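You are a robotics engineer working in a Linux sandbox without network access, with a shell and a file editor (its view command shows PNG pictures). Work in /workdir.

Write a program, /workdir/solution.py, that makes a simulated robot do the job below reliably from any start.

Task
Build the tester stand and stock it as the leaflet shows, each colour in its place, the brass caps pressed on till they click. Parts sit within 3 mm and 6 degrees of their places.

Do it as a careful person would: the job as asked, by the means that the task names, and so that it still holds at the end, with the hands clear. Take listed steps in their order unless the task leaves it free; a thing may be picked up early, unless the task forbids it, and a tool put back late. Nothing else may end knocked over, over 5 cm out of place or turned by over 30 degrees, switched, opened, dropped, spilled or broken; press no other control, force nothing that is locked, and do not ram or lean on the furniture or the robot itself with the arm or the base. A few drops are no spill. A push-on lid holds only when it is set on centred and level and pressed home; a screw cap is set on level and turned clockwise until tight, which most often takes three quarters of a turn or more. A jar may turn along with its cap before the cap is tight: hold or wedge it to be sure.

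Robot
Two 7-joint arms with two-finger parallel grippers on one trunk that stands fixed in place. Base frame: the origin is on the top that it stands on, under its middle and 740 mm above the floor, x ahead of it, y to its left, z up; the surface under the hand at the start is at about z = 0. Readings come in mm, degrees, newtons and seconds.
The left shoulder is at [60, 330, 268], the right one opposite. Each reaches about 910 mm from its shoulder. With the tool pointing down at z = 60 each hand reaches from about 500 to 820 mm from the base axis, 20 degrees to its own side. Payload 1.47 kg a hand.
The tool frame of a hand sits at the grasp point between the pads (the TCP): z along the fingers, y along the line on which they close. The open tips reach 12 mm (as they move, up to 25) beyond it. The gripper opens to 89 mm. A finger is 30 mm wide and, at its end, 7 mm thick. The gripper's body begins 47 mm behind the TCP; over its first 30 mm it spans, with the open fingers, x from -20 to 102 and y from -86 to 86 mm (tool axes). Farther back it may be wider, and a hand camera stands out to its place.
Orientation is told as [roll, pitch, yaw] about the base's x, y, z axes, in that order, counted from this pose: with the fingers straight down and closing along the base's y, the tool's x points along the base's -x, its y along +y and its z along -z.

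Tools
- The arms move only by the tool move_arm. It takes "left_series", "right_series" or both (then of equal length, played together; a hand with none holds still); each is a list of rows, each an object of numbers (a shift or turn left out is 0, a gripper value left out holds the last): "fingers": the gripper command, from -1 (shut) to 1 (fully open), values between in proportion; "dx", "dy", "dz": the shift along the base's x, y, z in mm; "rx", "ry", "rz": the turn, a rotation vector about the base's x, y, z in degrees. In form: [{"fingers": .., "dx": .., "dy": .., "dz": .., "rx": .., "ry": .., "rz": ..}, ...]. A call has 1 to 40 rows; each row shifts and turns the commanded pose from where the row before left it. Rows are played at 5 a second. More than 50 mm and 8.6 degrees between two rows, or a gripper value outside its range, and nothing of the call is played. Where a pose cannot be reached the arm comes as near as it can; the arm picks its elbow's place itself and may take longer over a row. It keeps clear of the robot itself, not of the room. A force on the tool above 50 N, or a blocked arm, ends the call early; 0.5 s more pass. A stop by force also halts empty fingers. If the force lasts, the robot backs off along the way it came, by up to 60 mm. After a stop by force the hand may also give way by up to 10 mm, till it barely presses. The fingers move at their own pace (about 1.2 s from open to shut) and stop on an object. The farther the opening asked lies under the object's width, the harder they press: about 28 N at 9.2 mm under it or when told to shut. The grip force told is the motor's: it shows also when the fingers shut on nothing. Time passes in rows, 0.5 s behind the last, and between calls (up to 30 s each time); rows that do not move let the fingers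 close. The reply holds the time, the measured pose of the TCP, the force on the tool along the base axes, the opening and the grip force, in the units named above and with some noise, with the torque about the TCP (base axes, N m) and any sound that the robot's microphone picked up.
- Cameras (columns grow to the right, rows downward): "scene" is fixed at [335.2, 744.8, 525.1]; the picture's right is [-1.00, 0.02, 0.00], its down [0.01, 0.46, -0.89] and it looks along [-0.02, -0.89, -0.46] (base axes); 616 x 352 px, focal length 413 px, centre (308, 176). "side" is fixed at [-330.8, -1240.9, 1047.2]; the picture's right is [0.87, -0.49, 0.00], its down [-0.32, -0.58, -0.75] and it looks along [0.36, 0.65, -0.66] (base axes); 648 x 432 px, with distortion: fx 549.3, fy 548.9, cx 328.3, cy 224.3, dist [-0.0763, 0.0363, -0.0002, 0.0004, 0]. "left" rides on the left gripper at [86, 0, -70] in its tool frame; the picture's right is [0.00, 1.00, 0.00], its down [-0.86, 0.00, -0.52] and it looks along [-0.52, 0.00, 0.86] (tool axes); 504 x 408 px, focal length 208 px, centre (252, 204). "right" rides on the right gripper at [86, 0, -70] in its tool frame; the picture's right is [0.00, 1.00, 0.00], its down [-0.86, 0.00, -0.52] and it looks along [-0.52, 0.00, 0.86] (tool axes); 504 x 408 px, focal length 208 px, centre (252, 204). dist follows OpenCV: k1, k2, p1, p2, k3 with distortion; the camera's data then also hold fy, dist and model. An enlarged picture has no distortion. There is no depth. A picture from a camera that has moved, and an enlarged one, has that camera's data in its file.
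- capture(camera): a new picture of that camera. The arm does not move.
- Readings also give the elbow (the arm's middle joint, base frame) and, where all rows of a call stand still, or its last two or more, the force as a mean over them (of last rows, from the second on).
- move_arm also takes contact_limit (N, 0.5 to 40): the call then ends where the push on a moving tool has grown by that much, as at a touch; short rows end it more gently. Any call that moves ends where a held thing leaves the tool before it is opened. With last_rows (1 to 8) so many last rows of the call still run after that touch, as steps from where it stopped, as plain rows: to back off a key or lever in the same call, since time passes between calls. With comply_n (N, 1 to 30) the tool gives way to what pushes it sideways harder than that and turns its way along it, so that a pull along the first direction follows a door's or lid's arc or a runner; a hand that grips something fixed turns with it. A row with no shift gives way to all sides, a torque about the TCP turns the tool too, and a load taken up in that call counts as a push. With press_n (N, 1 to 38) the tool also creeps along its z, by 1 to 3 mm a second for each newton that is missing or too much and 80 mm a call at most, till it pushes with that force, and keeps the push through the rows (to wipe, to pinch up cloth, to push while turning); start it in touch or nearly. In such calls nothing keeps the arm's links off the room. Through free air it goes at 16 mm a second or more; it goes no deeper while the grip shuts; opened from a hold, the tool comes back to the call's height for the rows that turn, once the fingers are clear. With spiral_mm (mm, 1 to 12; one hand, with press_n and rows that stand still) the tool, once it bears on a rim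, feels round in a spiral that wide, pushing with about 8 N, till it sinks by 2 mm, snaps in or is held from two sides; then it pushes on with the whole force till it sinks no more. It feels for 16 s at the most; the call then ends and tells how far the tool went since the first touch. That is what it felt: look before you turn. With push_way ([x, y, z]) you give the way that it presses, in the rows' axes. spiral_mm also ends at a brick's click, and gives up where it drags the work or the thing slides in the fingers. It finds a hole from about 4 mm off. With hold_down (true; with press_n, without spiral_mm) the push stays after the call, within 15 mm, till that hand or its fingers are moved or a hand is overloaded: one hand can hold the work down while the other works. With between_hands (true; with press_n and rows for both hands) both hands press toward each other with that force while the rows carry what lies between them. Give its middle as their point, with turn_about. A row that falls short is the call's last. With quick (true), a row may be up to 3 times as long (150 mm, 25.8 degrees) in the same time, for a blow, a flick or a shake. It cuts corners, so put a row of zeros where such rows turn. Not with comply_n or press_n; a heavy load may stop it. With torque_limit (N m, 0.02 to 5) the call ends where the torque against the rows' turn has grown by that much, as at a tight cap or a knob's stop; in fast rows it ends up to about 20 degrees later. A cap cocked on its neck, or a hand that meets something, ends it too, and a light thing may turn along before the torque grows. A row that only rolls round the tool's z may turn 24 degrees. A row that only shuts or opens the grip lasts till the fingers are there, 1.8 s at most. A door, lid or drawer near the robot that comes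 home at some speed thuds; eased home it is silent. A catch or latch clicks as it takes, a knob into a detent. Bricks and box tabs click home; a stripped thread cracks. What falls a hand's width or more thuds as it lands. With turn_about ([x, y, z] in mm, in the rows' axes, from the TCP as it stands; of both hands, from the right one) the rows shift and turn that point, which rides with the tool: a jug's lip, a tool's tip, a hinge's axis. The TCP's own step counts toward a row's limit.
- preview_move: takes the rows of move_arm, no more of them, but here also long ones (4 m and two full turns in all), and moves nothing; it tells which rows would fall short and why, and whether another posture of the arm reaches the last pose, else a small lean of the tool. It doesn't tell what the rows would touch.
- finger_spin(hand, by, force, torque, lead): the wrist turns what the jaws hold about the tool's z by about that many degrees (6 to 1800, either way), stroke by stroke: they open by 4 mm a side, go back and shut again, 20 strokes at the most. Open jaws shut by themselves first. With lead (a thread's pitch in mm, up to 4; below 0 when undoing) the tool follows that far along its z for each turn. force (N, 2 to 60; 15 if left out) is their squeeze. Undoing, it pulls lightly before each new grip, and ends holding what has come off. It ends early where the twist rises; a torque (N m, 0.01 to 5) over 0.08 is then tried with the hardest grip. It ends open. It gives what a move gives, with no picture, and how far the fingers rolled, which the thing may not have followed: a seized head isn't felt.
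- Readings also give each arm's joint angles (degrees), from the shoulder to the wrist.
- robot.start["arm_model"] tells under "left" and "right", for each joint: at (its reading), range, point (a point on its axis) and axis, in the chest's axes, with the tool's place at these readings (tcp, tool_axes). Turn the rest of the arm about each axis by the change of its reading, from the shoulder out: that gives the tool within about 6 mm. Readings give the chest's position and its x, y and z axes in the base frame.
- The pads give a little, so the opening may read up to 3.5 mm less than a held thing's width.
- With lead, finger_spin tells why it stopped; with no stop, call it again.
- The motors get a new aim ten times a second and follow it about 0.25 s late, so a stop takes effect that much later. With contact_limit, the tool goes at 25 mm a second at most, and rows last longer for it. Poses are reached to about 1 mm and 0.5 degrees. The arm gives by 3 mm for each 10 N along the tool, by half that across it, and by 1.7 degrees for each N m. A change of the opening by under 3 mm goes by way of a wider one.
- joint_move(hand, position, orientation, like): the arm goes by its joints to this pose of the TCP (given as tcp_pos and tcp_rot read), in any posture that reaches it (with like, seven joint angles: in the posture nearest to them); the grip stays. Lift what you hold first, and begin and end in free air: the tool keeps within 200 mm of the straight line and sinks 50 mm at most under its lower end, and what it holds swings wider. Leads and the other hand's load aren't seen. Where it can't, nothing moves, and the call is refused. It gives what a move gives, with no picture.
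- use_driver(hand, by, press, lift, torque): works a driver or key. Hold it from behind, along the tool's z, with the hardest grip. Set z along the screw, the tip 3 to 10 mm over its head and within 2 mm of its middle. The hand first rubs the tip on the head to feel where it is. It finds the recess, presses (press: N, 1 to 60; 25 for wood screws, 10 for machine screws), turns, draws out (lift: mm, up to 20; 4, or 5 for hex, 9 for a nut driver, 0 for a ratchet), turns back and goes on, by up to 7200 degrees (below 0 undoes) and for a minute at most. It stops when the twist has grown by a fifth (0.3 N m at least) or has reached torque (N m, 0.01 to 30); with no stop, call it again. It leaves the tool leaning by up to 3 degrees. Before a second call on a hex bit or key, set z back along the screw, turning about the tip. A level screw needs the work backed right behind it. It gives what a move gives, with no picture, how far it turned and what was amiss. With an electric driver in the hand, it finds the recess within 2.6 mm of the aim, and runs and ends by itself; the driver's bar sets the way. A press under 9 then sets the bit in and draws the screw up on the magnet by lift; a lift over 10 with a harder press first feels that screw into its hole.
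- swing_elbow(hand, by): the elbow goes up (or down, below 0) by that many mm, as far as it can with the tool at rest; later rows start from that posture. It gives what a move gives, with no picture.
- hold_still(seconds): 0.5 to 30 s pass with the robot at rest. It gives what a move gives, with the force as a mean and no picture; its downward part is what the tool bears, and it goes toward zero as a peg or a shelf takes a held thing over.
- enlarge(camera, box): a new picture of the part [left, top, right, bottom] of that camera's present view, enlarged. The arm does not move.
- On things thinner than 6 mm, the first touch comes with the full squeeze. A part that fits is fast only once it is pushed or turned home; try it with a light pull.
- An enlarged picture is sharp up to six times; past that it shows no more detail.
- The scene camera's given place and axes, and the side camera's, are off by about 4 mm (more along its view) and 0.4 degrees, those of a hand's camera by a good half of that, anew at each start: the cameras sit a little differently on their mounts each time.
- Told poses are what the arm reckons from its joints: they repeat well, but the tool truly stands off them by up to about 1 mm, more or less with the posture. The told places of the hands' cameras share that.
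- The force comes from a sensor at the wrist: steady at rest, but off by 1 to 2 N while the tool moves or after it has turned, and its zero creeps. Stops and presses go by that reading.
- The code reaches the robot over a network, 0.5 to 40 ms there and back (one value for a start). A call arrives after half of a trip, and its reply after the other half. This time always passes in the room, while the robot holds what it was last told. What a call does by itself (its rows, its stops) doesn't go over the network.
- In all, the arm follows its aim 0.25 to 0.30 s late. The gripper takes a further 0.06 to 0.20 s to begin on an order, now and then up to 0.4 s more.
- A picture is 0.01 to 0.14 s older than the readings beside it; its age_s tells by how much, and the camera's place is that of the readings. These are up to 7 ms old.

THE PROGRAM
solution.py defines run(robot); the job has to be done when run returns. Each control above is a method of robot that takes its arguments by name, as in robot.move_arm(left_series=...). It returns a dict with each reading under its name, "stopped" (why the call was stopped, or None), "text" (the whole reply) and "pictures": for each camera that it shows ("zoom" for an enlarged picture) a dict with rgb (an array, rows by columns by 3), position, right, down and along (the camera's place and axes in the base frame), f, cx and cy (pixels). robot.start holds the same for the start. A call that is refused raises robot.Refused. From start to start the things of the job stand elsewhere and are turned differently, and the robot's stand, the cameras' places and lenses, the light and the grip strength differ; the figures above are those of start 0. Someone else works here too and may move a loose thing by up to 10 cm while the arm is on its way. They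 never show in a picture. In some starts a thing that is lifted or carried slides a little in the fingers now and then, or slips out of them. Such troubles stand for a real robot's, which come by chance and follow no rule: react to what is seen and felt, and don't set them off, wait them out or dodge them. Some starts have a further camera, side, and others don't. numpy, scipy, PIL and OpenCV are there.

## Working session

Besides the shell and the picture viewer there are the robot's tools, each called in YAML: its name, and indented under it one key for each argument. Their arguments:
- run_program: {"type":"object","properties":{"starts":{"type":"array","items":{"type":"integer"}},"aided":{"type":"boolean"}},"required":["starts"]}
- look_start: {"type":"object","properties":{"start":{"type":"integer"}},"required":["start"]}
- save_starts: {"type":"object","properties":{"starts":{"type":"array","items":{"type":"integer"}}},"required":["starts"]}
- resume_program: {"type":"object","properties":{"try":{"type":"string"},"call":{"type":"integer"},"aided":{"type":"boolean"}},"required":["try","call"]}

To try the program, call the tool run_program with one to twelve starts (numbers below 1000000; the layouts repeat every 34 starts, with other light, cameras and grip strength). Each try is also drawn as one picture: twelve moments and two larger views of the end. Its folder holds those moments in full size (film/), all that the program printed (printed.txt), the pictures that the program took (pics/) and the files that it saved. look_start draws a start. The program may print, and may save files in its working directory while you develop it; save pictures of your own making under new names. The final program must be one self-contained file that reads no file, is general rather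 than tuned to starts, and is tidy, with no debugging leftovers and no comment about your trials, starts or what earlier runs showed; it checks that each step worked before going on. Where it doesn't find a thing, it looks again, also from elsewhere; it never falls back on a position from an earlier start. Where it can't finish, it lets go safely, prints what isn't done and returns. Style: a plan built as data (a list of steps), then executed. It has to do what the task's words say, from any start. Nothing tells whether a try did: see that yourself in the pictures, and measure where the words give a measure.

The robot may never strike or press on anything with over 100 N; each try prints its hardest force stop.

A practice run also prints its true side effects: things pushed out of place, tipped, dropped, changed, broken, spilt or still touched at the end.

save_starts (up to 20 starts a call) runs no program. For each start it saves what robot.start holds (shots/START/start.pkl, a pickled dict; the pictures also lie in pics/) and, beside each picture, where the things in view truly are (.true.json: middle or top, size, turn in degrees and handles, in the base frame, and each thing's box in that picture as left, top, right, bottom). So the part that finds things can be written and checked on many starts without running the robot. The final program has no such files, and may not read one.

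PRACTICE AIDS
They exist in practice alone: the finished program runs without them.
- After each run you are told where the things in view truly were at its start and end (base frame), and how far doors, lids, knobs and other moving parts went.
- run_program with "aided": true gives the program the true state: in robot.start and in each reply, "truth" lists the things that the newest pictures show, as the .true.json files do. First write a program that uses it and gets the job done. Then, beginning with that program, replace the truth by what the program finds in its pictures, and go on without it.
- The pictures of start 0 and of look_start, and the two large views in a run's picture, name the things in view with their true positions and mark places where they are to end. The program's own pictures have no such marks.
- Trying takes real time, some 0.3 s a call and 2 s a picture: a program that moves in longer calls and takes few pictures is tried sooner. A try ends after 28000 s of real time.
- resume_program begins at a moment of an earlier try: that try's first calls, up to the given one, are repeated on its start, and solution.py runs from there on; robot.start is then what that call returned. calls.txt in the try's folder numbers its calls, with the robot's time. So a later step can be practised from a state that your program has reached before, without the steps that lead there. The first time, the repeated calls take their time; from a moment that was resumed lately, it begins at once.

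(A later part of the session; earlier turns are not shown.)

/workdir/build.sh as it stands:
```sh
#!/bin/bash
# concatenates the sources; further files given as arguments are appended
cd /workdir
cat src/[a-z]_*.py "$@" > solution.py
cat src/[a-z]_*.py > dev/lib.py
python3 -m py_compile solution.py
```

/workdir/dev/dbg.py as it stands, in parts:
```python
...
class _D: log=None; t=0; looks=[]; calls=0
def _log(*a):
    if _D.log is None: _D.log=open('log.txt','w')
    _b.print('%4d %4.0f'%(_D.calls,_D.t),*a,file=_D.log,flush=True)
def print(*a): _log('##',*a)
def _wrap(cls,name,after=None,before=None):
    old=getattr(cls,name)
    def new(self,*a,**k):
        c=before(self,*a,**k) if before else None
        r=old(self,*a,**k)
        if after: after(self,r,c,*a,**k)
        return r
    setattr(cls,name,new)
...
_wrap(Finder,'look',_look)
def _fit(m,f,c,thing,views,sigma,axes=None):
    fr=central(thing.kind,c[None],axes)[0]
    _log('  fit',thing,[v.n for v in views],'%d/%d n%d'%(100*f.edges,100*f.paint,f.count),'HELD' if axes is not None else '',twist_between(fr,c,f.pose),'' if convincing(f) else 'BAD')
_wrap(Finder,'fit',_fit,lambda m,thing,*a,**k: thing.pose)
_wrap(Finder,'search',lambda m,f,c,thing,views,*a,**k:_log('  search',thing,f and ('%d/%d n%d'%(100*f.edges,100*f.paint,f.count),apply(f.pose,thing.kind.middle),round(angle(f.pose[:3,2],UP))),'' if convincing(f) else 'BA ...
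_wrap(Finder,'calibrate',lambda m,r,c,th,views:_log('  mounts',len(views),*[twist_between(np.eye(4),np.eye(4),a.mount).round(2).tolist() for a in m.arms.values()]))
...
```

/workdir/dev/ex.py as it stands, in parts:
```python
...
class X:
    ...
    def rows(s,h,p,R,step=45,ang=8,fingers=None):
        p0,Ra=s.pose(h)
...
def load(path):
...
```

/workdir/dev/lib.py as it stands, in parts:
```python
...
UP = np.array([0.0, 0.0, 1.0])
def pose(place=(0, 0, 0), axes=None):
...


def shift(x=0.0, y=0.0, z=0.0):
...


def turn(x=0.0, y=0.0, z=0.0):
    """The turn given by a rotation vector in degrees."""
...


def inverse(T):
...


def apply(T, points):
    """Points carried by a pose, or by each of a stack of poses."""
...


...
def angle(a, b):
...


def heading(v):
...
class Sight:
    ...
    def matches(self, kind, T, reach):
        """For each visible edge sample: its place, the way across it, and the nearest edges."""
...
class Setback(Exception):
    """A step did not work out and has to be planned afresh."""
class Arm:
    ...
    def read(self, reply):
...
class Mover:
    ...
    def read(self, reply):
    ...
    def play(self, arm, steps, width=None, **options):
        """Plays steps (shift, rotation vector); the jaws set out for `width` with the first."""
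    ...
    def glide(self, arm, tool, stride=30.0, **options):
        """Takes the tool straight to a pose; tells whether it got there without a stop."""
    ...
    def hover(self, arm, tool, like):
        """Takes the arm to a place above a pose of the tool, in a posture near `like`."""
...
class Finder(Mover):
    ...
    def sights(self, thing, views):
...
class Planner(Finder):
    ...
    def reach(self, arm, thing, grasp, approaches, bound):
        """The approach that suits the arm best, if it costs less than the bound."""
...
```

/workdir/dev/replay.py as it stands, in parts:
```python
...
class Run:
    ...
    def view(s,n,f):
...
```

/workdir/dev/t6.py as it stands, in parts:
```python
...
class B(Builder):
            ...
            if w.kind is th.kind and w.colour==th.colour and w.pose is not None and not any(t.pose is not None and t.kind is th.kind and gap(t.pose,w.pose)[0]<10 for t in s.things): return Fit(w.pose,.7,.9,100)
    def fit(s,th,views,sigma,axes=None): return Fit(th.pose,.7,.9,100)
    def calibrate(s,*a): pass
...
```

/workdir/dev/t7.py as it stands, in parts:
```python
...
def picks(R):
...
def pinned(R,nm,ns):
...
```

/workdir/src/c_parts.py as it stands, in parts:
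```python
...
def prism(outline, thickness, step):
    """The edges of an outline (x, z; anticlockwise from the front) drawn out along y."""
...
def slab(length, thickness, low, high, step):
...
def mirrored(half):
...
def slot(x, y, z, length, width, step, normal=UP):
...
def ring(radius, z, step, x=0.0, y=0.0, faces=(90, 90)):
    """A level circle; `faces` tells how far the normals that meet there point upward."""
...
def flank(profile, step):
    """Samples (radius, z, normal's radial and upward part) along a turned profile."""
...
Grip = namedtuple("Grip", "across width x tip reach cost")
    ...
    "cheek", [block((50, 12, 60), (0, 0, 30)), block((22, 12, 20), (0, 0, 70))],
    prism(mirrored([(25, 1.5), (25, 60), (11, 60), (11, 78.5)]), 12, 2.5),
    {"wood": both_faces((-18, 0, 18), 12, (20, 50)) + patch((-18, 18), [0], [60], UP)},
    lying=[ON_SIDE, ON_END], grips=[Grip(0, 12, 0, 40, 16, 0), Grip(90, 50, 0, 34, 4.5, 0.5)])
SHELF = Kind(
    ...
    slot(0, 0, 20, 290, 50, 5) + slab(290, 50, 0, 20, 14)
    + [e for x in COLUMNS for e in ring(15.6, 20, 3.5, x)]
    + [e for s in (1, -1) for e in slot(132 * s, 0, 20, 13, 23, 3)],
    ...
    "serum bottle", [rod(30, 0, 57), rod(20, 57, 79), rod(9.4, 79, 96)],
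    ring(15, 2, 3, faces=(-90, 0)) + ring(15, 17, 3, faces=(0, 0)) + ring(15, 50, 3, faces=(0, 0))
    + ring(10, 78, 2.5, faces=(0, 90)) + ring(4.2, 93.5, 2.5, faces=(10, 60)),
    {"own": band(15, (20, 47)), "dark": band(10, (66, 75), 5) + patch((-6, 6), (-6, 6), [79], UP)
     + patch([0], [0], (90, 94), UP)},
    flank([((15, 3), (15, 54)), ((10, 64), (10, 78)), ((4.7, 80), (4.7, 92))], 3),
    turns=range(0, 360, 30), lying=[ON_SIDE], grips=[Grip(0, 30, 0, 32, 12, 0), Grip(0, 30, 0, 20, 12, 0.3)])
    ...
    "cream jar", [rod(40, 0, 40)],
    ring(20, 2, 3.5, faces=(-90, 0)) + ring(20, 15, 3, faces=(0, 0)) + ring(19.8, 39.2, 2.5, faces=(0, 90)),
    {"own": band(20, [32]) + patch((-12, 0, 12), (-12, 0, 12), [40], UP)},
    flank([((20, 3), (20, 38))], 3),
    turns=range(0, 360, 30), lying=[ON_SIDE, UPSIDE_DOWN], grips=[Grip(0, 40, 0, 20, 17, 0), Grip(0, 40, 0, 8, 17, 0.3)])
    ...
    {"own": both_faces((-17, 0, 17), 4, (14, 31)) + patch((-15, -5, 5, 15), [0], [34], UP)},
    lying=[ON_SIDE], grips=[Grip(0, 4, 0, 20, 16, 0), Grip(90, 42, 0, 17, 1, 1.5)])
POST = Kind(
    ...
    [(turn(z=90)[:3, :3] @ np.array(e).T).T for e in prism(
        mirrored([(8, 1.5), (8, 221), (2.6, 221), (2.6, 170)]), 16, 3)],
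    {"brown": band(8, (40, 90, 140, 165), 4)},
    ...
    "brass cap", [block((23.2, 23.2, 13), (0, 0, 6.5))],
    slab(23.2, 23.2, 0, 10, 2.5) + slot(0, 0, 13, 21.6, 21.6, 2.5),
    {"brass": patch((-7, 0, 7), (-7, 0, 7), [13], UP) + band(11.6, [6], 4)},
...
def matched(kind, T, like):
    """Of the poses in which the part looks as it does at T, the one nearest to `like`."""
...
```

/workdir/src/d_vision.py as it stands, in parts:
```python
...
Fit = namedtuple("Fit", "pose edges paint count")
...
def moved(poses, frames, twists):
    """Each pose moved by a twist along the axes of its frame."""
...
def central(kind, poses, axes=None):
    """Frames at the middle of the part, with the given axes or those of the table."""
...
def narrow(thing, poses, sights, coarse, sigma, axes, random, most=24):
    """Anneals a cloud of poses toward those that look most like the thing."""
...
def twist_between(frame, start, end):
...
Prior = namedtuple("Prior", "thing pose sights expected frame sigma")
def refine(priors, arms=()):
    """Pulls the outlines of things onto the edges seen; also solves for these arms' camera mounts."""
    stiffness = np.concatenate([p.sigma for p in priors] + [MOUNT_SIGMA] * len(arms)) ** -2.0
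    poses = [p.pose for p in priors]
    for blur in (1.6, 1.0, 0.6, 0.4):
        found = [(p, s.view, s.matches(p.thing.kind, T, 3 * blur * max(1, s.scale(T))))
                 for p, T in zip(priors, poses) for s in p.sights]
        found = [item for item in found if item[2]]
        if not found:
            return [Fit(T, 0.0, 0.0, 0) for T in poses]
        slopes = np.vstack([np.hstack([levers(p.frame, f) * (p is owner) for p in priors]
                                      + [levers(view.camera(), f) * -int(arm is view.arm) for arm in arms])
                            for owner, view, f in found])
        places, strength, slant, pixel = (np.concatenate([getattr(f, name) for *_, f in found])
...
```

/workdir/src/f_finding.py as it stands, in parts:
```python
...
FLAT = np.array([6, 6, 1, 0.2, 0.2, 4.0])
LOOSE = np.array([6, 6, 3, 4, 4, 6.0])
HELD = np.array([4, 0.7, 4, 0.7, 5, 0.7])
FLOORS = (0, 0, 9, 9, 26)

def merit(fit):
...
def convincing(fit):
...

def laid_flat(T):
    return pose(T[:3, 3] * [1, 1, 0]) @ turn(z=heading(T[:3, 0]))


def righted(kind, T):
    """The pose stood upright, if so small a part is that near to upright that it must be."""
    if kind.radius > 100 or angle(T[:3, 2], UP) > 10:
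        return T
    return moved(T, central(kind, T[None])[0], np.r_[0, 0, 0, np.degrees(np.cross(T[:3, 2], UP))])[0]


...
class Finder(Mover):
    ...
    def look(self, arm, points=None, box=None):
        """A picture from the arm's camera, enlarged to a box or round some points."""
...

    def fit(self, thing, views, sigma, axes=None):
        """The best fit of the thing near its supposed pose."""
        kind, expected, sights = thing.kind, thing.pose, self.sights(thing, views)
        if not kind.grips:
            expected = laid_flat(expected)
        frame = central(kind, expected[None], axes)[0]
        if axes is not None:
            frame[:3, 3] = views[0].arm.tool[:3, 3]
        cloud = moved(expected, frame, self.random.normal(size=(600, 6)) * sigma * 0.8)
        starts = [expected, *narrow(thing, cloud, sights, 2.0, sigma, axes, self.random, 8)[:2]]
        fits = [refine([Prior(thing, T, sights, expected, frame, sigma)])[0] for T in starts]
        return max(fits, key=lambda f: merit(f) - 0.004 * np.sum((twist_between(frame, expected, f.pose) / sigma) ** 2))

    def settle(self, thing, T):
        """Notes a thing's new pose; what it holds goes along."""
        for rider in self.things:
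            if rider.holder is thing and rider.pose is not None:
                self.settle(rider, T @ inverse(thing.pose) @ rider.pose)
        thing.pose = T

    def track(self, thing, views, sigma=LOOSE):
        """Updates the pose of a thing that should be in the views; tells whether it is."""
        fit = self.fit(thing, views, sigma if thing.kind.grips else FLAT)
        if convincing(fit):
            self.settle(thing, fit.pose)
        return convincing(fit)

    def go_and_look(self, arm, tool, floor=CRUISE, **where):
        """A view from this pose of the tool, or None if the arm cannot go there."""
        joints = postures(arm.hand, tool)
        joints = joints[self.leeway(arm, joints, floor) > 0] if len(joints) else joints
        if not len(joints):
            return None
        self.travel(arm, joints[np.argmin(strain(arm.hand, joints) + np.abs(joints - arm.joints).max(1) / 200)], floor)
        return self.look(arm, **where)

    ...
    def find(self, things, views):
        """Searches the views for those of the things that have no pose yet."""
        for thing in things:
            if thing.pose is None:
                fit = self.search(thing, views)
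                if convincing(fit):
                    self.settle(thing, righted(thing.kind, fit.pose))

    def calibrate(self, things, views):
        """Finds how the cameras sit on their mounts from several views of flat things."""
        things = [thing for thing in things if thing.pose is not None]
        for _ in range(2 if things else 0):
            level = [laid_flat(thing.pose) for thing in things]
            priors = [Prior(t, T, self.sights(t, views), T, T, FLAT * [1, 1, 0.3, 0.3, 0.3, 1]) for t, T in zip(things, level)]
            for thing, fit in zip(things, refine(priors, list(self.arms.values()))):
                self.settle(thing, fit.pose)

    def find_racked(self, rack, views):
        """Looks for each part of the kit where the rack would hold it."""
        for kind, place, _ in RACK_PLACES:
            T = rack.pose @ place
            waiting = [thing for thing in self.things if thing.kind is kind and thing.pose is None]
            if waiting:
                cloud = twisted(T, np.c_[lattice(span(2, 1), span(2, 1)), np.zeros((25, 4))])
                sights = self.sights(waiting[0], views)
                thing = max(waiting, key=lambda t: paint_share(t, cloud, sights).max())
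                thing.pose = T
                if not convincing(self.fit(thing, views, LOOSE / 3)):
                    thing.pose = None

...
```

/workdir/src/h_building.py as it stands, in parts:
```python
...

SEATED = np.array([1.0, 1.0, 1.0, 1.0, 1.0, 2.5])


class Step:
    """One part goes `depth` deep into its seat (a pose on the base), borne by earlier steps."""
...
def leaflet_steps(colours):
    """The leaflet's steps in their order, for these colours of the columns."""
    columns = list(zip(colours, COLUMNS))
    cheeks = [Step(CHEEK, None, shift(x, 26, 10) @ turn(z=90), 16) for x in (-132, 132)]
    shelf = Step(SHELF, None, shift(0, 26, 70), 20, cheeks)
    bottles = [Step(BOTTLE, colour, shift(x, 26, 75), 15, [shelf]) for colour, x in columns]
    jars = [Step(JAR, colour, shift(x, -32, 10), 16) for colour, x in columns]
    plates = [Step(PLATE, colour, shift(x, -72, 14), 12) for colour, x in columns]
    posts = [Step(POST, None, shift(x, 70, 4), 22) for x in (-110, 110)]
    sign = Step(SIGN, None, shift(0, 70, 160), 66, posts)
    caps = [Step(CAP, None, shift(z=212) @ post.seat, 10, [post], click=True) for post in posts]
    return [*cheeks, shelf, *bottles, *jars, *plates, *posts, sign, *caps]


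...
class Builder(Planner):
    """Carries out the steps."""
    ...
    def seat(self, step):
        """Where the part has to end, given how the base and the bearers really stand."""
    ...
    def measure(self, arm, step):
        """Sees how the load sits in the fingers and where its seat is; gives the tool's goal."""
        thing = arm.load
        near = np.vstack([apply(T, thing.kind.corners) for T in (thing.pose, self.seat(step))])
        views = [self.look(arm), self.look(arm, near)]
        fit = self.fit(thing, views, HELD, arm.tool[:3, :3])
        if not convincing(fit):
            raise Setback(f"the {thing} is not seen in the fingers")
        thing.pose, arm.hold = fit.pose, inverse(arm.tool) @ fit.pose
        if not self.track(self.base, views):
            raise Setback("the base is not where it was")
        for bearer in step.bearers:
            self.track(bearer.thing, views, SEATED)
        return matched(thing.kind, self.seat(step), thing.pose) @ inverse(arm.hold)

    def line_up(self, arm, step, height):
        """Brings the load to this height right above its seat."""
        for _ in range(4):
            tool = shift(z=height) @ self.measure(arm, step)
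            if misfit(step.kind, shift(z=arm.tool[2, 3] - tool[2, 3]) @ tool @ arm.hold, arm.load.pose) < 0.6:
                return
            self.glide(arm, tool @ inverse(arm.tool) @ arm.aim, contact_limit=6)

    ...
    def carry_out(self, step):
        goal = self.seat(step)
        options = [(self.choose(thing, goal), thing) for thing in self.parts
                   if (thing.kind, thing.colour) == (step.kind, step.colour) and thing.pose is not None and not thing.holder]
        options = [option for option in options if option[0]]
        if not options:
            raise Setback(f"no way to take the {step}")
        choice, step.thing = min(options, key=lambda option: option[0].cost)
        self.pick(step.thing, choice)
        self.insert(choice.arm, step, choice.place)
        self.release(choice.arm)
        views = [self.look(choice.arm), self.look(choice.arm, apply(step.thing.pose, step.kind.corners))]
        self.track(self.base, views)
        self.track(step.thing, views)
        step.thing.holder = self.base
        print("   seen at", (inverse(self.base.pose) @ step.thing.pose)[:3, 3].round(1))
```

View /workdir/m.png

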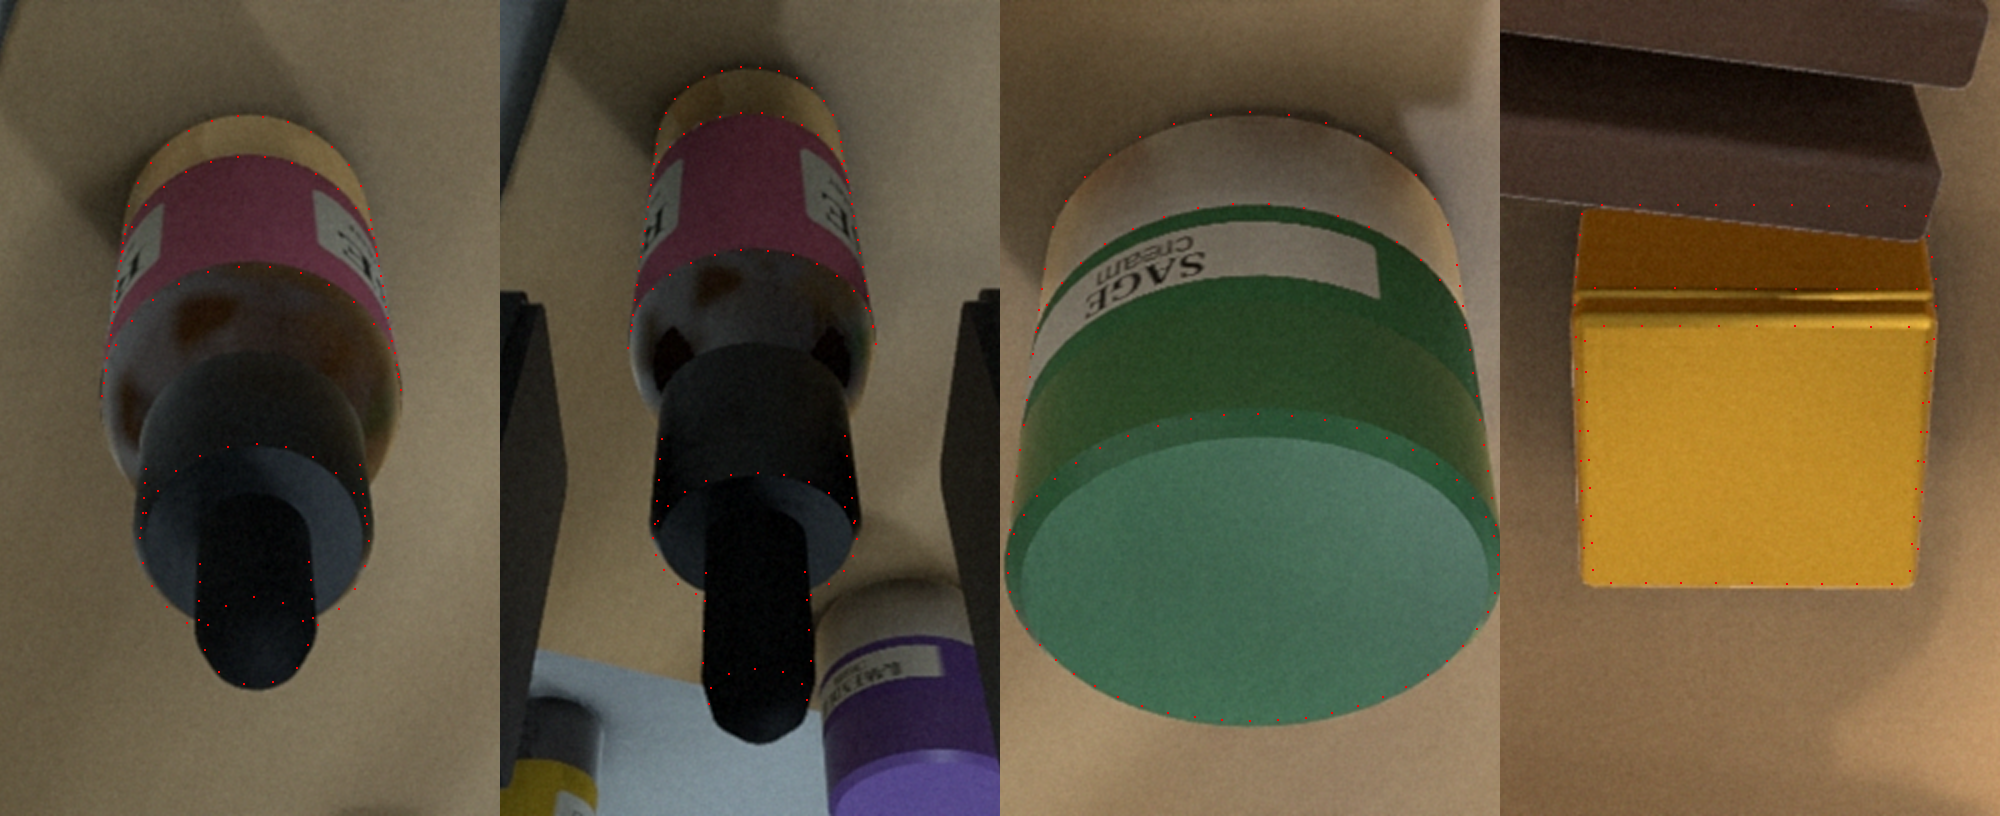

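```bash
cd /workdir && python3 - <<'E'
p='src/c_parts.py'; s=open(p).read()
s=s.replace('''ring(20, 15, 3, faces=(0, 0)) + ring(19.8, 39.2, 2.5, faces=(0, 90)),''','''ring(20, 15, 3, faces=(0, 0))
    + ring(20.2, 39, 3, faces=(0, 45)) + ring(19.1, 40, 2.5, faces=(45, 90)),''')
s=s.replace("prism(mirrored([(25, 1.5), (25, 60), (11, 60), (11, 78.5)]), 12, 2.5),","prism(mirrored([(25, 1.5), (25, 60), (11, 60), (11, 78.5)]), 12, 2.5) + slot(0, 0, 80, 19, 9, 2.5),")
open(p,'w').write(s)
E
./build.sh; cat > dev/t8.py <<'E'
from t7 import *
name=sys.argv[1]; inst=[]
for d in sys.argv[2:]:
    R=Run(d)
    for nm,ns in picks(R):
        if name in nm:
            f,V,th,r,free=pinned(R,nm,ns)
            if r.edges>0.5: inst.append((f,V,th))
keys={}; rows=[]
for i,(f,V,th) in enumerate(inst):
    for s in f.sights(th,V):
        m=s.matches(th.kind,th.pose,1.5)
        if m is None: continue
        P=apply(inverse(th.pose),m.points); A=m.across@th.pose[:3,:3]
        for p,a,pl,st in zip(P,A,m.places[:,0],m.strength[:,0]):
            if st<0.4: continue
            e=th.kind.edges; j=np.argmin(np.linalg.norm(e[:,0]-p,axis=1)); on=np.linalg.norm(e[j,0]-p)<1e-3
            if th.kind.round:
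                r=np.hypot(*p[:2]); d={'r':a[:2]@p[:2]/r}
                if on: d['z']=a[2]
                key=(round(r,1),round(p[2],1) if on else 'flank')
            else:
                ax=np.argmax(np.abs(e[j,1])); key=tuple('-' if k==ax else round(abs(p[k]),1) for k in range(3))
                d={'xyz'[k]:a[k]*np.sign(p[k]) for k in range(3) if k!=ax}
            rows.append((i,a,{keys.setdefault((key,k),len(keys)):v for k,v in d.items()},pl))
n=len(keys); M=np.zeros((len(rows),n+3*len(inst))); y=np.array([r[3] for r in rows])
for k,(i,a,d,_) in enumerate(rows):
    M[k,n+3*i:n+3*i+3]=a
    for j,v in d.items(): M[k,j]=v
S=np.r_[[0.7]*n,[3,3,0.5]*len(inst)]**-2.; x=np.zeros(len(S))
for w in (1,.7,.5,.3,.25,.25):
    W=np.exp(-.5*((y-M@x)/w)**2)/0.3**2*0.1; C=np.linalg.inv((M.T*W)@M+np.diag(S)); x=C@(M.T@(W*y))
print(name,len(inst),'z',x[n+2::3])
o={}
for (key,k),j in keys.items(): o.setdefault(key,[]).append('%s%+.2f(%.1f)'%(k,x[j],C[j,j]**.5)); o[key]+=[] if len(o[key])>1 else ['n%d'%((M[:,j]!=0)*W*.9).sum()]
for key,v in o.items(): print('  ',*key,'|',*v)
E
R="015_start15 015_start13 015_start2 015_start14"; (for k in serum cream brass; do python3 dev/t8.py $k $R; done > /tmp/a.txt 2>&1 & for k in cheek plate post shelf; do python3 dev/t8.py $k $R; done > /tmp/b.txt 2>&1; wait; cat /tmp/a.txt /tmp/b.txt)
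```

```text
serum 13 z [ 0.   0.2  0.2  0.   0.1  0.3  0.1  0.2 -0.2 -0.3 -0.  -0.1 -0.2]
   15.0 2.0 | r-0.05(0.1) n312 z+0.63(0.4)
   15.0 17.0 | r+0.06(0.1) n297 z+0.45(0.4)
   15.0 50.0 | r+0.21(0.1) n310 z-0.12(0.3)
   10.0 78.0 | r-0.51(0.1) n382 z-0.21(0.2)
   4.2 93.5 | r+0.42(0.1) n91 z-0.21(0.4)
   15.0 flank | r+0.08(0.0) n643
   10.0 flank | r+0.58(0.1) n229
   4.7 flank | r+0.25(0.1) n183
cream 10 z [ 0.3  0.1  0.1 -0.2 -0.1  0.2  0.2  0.1 -0.2  0.1]
   20.0 2.0 | r-0.02(0.1) n272 z+0.30(0.3)
   20.0 15.0 | r+0.15(0.1) n319 z+0.22(0.3)
   20.2 39.0 | r-0.01(0.0) n639 z-0.26(0.2)
   19.1 40.0 | r-0.34(0.1) n684 z+0.38(0.2)
   20.0 flank | r+0.13(0.1) n357
brass 3 z [ 0.2  0.1 -0.1]
   - 11.6 0.0 | y+0.16(0.3) n25 z-0.29(0.5)
   11.6 11.6 - | x-0.09(0.2) n39 y-0.18(0.2)
   11.6 - 10.0 | x+0.04(0.1) n80 z+0.20(0.5)
   - 11.6 10.0 | y+0.04(0.1) n72 z+0.26(0.5)
   10.8 - 13.0 | x+0.46(0.1) n73 z-0.08(0.5)
   - 10.8 13.0 | y+0.31(0.1) n60 z-0.13(0.5)
   11.6 - 0.0 | x+0.10(0.3) n16 z+0.37(0.4)
cheek 8 z [ 0.1 -0.   0.3  0.   0.1 -0.1  0.1  0. ]
   - 6.0 78.5 | y+0.02(0.1) n233 z+0.00(0.7)
   11.0 - 78.5 | x+0.09(0.2) n41 z+0.28(0.4)
   11.0 6.0 - | x-0.02(0.7) n192 y-0.01(0.1)
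   11.0 - 60.0 | x-0.08(0.3) n60 z+0.18(0.5)
   - 6.0 60.0 | y+0.02(0.1) n193 z-0.03(0.7)
   25.0 - 60.0 | x-0.10(0.1) n99 z+0.03(0.4)
   25.0 6.0 - | x-0.12(0.5) n602 y+0.02(0.1)
   - 4.5 80.0 | y+0.35(0.1) n204 z+0.05(0.7)
   9.5 - 80.0 | x+0.37(0.1) n83 z+0.31(0.3)
plate 12 z [ 0.1  0.   0.  -0.   0.3  0.3  0.1  0.  -0.2 -0.2 -0.2 -0.2]
   21.0 2.0 - | x-0.11(0.1) n469 y+0.06(0.1)
   21.0 - 34.0 | x-0.02(0.1) n78 z+0.07(0.6)
   - 2.0 34.0 | y-0.02(0.0) n828 z+0.16(0.3)
post 4 z [ 0.1  0.2 -0.   0. ]
   8.0 8.0 - | x-0.08(0.7) n855 y-0.08(0.1)
   - 8.0 221.0 | y+0.03(0.1) n71 z+0.03(0.7)
   8.0 - 221.0 | x-0.35(0.2) n48 z+0.81(0.4)
   - 2.6 221.0 | y-0.14(0.1) n58 z+0.01(0.7)
   8.0 2.6 - | x-0.09(0.6) n428 y-0.13(0.0)
   - 2.6 170.0 | y-0.18(0.1) n61 z-0.01(0.7)
   8.0 - 170.0 | x-0.09(0.2) n23 z-0.25(0.5)
shelf 3 z [0.6 0.  0.1]
   145.0 - 20.0 | x+0.05(0.5) n18 z-0.02(0.5)
   - 25.0 20.0 | y+0.01(0.1) n536 z+0.21(0.5)
   77.4 - 20.0 | x+0.12(0.4) n6 z+0.14(0.5)
   77.8 - 20.0 | x+0.13(0.3) n12 z+0.13(0.5)
   78.9 - 20.0 | x+0.13(0.3) n12 z+0.15(0.5)
   80.8 - 20.0 | x+0.14(0.4) n12 z+0.18(0.5)
   - 12.2 20.0 | y-0.27(0.2) n60 z+0.18(0.3)
   - 14.1 20.0 | y-0.22(0.1) n60 z+0.23(0.4)
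   - 15.2 20.0 | y-0.18(0.1) n60 z+0.13(0.5)
   - 15.6 20.0 | y-0.15(0.2) n31 z-0.04(0.7)
   105.2 - 20.0 | x-0.11(0.4) n15 z-0.04(0.5)
   107.1 - 20.0 | x-0.05(0.4) n12 z-0.02(0.5)
   108.2 - 20.0 | x-0.05(0.3) n13 z-0.06(0.5)
   108.6 - 20.0 | x-0.06(0.4) n7 z-0.03(0.5)
   15.4 - 20.0 | x-0.00(0.3) n8 z+0.02(0.5)
   15.8 - 20.0 | x+0.10(0.2) n17 z+0.10(0.4)
   16.9 - 20.0 | x+0.15(0.3) n16 z+0.10(0.5)
   18.8 - 20.0 | x+0.21(0.3) n15 z+0.12(0.5)
   43.2 - 20.0 | x-0.21(0.3) n15 z+0.03(0.5)
   45.1 - 20.0 | x-0.14(0.3) n13 z+0.03(0.5)
   46.2 - 20.0 | x-0.11(0.3) n13 z+0.04(0.5)
   46.6 - 20.0 | x-0.14(0.4) n6 z-0.03(0.5)
   138.5 - 20.0 | x-0.05(0.5) n14 z-0.24(0.5)
   - 11.5 20.0 | y-0.22(0.2) n22 z-0.03(0.7)
   125.5 - 20.0 | x+0.15(0.3) n32 z+0.12(0.4)
```

```bash
cd /workdir && python3 - <<'E'
p='src/c_parts.py'; s=open(p).read()
def R(a,b):
    global s
    assert a in s,a
    s=s.replace(a,b)
R("(11, 78.5)]), 12, 2.5) + slot(0, 0, 80, 19, 9, 2.5)","(11, 78.9)]), 12, 2.5) + slot(0, 0, 80.1, 19.8, 9.8, 2.5)")
R("grips=[Grip(0, 12, 0, 40, 16, 0), Grip(90, 50, 0, 34, 4.5, 0.5)]","grips=[Grip(90, 50, 0, 30, 4.5, 0), Grip(0, 12, 0, 40, 16, 1.5)]")
R("ring(15.6, 20, 3.5, x)","ring(15.5, 20, 3.5, x)")
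R('''    ring(15, 2, 3, faces=(-90, 0)) + ring(15, 17, 3, faces=(0, 0)) + ring(15, 50, 3, faces=(0, 0))
    + ring(10, 78, 2.5, faces=(0, 90)) + ring(4.2, 93.5, 2.5, faces=(10, 60)),''','''    ring(15, 2.4, 3, faces=(-90, 0)) + ring(15.1, 17.3, 3, faces=(0, 0)) + ring(15.2, 50, 3, faces=(0, 0))
    + ring(9.6, 77.9, 2.5, faces=(30, 90)) + ring(4.6, 93.3, 2.5, faces=(10, 60)),''')
R("flank([((15, 3), (15, 54)), ((10, 64), (10, 78)), ((4.7, 80), (4.7, 92))], 3)","flank([((15.1, 3), (15.1, 54)), ((10.5, 64), (10.5, 77)), ((4.95, 80), (4.95, 92))], 3)")
R('''ring(20, 2, 3.5, faces=(-90, 0)) + ring(20, 15, 3, faces=(0, 0))
    + ring(20.2, 39, 3, faces=(0, 45)) + ring(19.1, 40, 2.5, faces=(45, 90)),''','''ring(20, 2.2, 3.5, faces=(-90, 0)) + ring(20.1, 15.1, 3, faces=(0, 0))
    + ring(20.2, 38.8, 3, faces=(0, 45)) + ring(18.8, 40.3, 2.5, faces=(45, 90)),''')
R("flank([((20, 3), (20, 38))], 3)","flank([((20.1, 3), (20.1, 38))], 3)")
R("grips=[Grip(0, 4, 0, 20, 16, 0), Grip(90, 42, 0, 17, 1, 1.5)]","grips=[Grip(90, 42, 0, 18.5, 1, 0), Grip(0, 4, 0, 19, 16, 2.5)]")
R("mirrored([(8, 1.5), (8, 221), (2.6, 221), (2.6, 170)])","mirrored([(8, 1.5), (8, 221.6), (2.5, 221.6), (2.5, 170)])")
R("slab(23.2, 23.2, 0, 10, 2.5) + slot(0, 0, 13, 21.6, 21.6, 2.5)","slab(23.2, 23.2, 0, 10.2, 2.5) + slot(0, 0, 13, 22.4, 22.4, 2.5)")
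open(p,'w').write(s)

p='src/d_vision.py'; s=open(p).read()
R('''    for blur in (1.6, 1.0, 0.6, 0.4):
        found = [(p''','''    for blur in (1.6, 1.0, 0.6, 0.4)[int(priors[0].sigma[:3].max() < 1.5):]:
        found = [(p''')
open(p,'w').write(s)

p='src/f_finding.py'; s=open(p).read()
R('''HELD = np.array([4, 0.7, 4, 0.7, 5, 0.7])
''','''STANDING = np.array([6, 6, 0.5, 0.15, 0.15, 6])
SEATED = np.array([0.7, 0.7, 0.5, 0.2, 0.2, 2])
GRIPPED = np.array([0.5, 0.7, 0.5, 0.3, 0.25, 0.6])
SLIPPED = np.array([4, 0.7, 5, 0.7, 6, 1.5])
''')
R('''def laid_flat(T):
    return pose(T[:3, 3] * [1, 1, 0]) @ turn(z=heading(T[:3, 0]))


def righted(kind, T):
    """The pose stood upright, if so small a part is that near to upright that it must be."""
    if kind.radius > 100 or angle(T[:3, 2], UP) > 10:
        return T
    return moved(T, central(kind, T[None])[0], np.r_[0, 0, 0, np.degrees(np.cross(T[:3, 2], UP))])[0]
''','''def likelier(plain, odd):
    """The plain one of two fits, unless the odd one is clearly better."""
    return odd if merit(odd) > merit(plain) + 0.05 else plain


def stood(kind, T):
    """The pose in which the thing would stand upright on the floor nearest to its foot."""
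    floor = min(FLOORS, key=lambda z: abs(z - T[2, 3]))
    return pose([*apply(T, kind.middle)[:2], floor]) @ turn(z=heading(T[:3, 0])) @ pose(-kind.middle * [1, 1, 0])
''')
R("self.settle(thing, righted(thing.kind, fit.pose))","self.settle(thing, fit.pose)\n                    self.track(thing, views)")
R("level = [laid_flat(thing.pose) for thing in things]","level = [stood(thing.kind, thing.pose) for thing in things]")
a=s.index("    def fit(self"); b=s.index("    def settle(")
s=s[:a]+'''    def fit(self, thing, sights, expected, sigma, frame=None):
        """The best fit of the thing near the expected pose; `sigma` goes by the axes of `frame`."""
        frame = central(thing.kind, expected[None])[0] if frame is None else frame
        starts = [expected]
        if sigma[:3].max() > 1.5:
            cloud = moved(expected, frame, self.random.normal(size=(600, 6)) * sigma * 0.8)
            starts += [*narrow(thing, cloud, sights, 2.0, sigma, frame[:3, :3], self.random, 8)[:2]]
        fits = [refine([Prior(thing, T, sights, expected, frame, sigma)])[0] for T in starts]
        return max(fits, key=lambda f: merit(f) - 0.004 * np.sum((twist_between(frame, expected, f.pose) / sigma) ** 2))

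'''+s[b:]
a=s.index("    def track(self"); b=s.index("    def go_and_look(")
s=s[:a]+'''    def track(self, thing, views):
        """Updates the pose of a thing that should be in the views; tells whether it is."""
        kind, T, sights = thing.kind, thing.pose, self.sights(thing, views)
        if not kind.grips:
            fit = self.fit(thing, sights, stood(kind, T), FLAT)
        else:
            fit = self.fit(thing, sights, T, LOOSE)
            if thing.holder:
                fit = likelier(self.fit(thing, sights, T, SEATED), fit)
            elif angle(T[:3, 2], UP) < 10:
                fit = likelier(self.fit(thing, sights, stood(kind, fit.pose), STANDING), fit)
        if convincing(fit):
            self.settle(thing, fit.pose)
        return convincing(fit)

    def track_load(self, arm, views):
        """Updates how the load sits in the fingers; tells whether it is seen there."""
        thing, sights = arm.load, self.sights(arm.load, views)
        pads = arm.tool @ shift(z=12)
        fit = likelier(*(self.fit(thing, sights, thing.pose, sigma, pads) for sigma in (GRIPPED, SLIPPED)))
        if convincing(fit):
            thing.pose, arm.hold = fit.pose, inverse(arm.tool) @ fit.pose
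        return convincing(fit)

'''+s[b:]
R("if not convincing(self.fit(thing, views, LOOSE / 3)):","if not convincing(self.fit(thing, sights, T, LOOSE / 3)):")
open(p,'w').write(s)

p='src/h_building.py'; s=open(p).read()
R("SEATED = np.array([1.0, 1.0, 1.0, 1.0, 1.0, 2.5])\n\n\n","\n")
R("shift(x, -72, 14), 12)","shift(x, -72, 10), 16)")
R('''        fit = self.fit(thing, views, HELD, arm.tool[:3, :3])
        if not convincing(fit):
            raise Setback(f"the {thing} is not seen in the fingers")
        thing.pose, arm.hold = fit.pose, inverse(arm.tool) @ fit.pose
''','''        if not self.track_load(arm, views):
            raise Setback(f"the {thing} is not seen in the fingers")
''')
R("self.track(bearer.thing, views, SEATED)","self.track(bearer.thing, views)")
R("for _ in range(4):\n            tool = shift(z=height)","for _ in range(3):\n            tool = shift(z=height)")
R("arm.load.pose) < 0.6:","arm.load.pose) < 1.0:")
R('''        self.track(step.thing, views)
        step.thing.holder = self.base
''','''        step.thing.holder = self.base
        step.thing.pose = matched(step.kind, self.seat(step), step.thing.pose)
        self.track(step.thing, views)
''')
open(p,'w').write(s)

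p='dev/dbg.py'; s=open(p).read()
a=s.index("def _fit("); b=s.index("_wrap(Finder,'search'")
s=s[:a]+'''_names={id(v):k for k,v in dict(FLAT=FLAT,LOOSE=LOOSE,STANDING=STANDING,SEATED=SEATED,GRIPPED=GRIPPED,SLIPPED=SLIPPED).items()}
def _fit(m,f,c,thing,sights,expected,sigma,frame=None):
    fr=central(thing.kind,expected[None])[0] if frame is None else frame
    if len(sights)<5: _log('  fit',thing,[s.view.n for s in sights],'%d/%d n%d'%(100*f.edges,100*f.paint,f.count),_names.get(id(sigma),''),twist_between(fr,expected,f.pose),'' if convincing(f) else 'BAD')
_wrap(Finder,'fit',_fit)
'''+s[b:]
open(p,'w').write(s)
p='dev/t6.py'; s=open(p).read()
R("def fit(s,th,views,sigma,axes=None): return Fit(th.pose,.7,.9,100)","def fit(s,th,sights,T,sigma,frame=None): return Fit(T,.7,.9,100)")
open(p,'w').write(s)
E
cat > dev/exp1.py <<'E'

import os
_MODE=int(os.getcwd().split('start')[-1]) in (2,15)
def _insert(self, arm, step, reach):
    thing = arm.load
    self.hover(arm, reach.part @ inverse(arm.hold), reach.joints)
    tool = self.measure(arm, step)
    self.glide(arm, shift(z=step.depth + 5) @ tool, contact_limit=6)
    self.line_up(arm, step, step.depth + 4)
    a=self.random.uniform(0,6.28); off=1.8*np.array([np.cos(a),np.sin(a),0])
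    self.glide(arm,pose(off)@arm.aim)
    def where(): return twist_between(self.seat(step),matched(step.kind,self.seat(step),thing.pose),thing.pose)
    print(step,'EXP offset',where())
    t=_D.t
    if _MODE: o=dict(spiral_mm=4,press_n=12)
    else: o=dict(press_n=12,comply_n=1.5)
    for k in range(2 if _MODE else 4):
        r=self.play(arm,np.zeros((1 if _MODE else 10,6)),push_way=[0,0,-1],**o)
        print('EXP',o,'%.1fs'%(_D.t-t),where(),arm.force,[l[:250] for l in r['text'].split('\n') if not l.startswith(('left_','right_','t:','chest','pic'))])
        if where()[2]<1.5: break
    if step.click:
        for force in (20, 30, 38):
            r = self.play(arm, np.zeros((8, 6)), press_n=force, push_way=[0, 0, -1])
            print('EXP',force,where(),arm.force,[l[:150] for l in r['text'].split('\n') if not l.startswith(('left_','right_','t:','chest','pic'))])
    self.track_load(arm,[self.look(arm),self.look(arm,apply(thing.pose,thing.kind.corners))]); print('EXP seen',where())
Builder.insert=_insert
E
./build.sh dev/dbg.py dev/exp1.py; python3 dev/t6.py 13; python3 dev/t5.py 13 0 12
```

```text
13 273 calls 8s
13 1s che l1.6 t15, che r0.8 t0, she r0.8 t0, pubot r0.6 t0, pibot l0.6 t0, grbot r0.7 t0, yebot l0.9 t15, pujar l1.0 t-15, pijar l1.0 t-15, grjar l1.2 t-15, yejar l2.1 t-15, pupla r1.3 t0, pipla r2.1 t-30, grpla r4.3 t15, yepla r3.7 t-15, pos r0.6 t0, pos r0.5 t0, sig r0.5 t0, cap r0.9 t0, cap l0.9 t15
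0 2s che r1.6 t30, che r1.1 t0, she r0.9 t0, pubot r1.1 t15, pibot l0.7 t0, grbot l0.7 t0, yebot r0.7 t0, pujar r3.6 t45, pijar r1.7 t30, grjar r1.2 t-15, yejar r1.0 t-15, pupla r4.1 t-30, pipla r2.6 t-30, grpla r2.1 t-15, yepla r1.2 t15, pos r0.6 t0, pos r0.5 t0, sig r0.5 t0, cap r0.8 t0, cap l1.7 t-30
12 1s che r1.9 t30, che l1.2 t0, she r0.7 t0, pubot l1.0 t0, pibot l0.8 t0, grbot l0.7 t0, yebot l0.8 t0, pujar r1.6 t-15, pijar l1.0 t-15, grjar l1.0 t-15, yejar l1.0 t-15, pupla l0.7 t0, pipla l1.1 t-15, grpla l1.1 t-15, yepla l1.0 t0, pos r0.6 t0, pos r0.8 t0, sig r0.6 t0, cap l3.5 t-30, cap l0.9 t0
```

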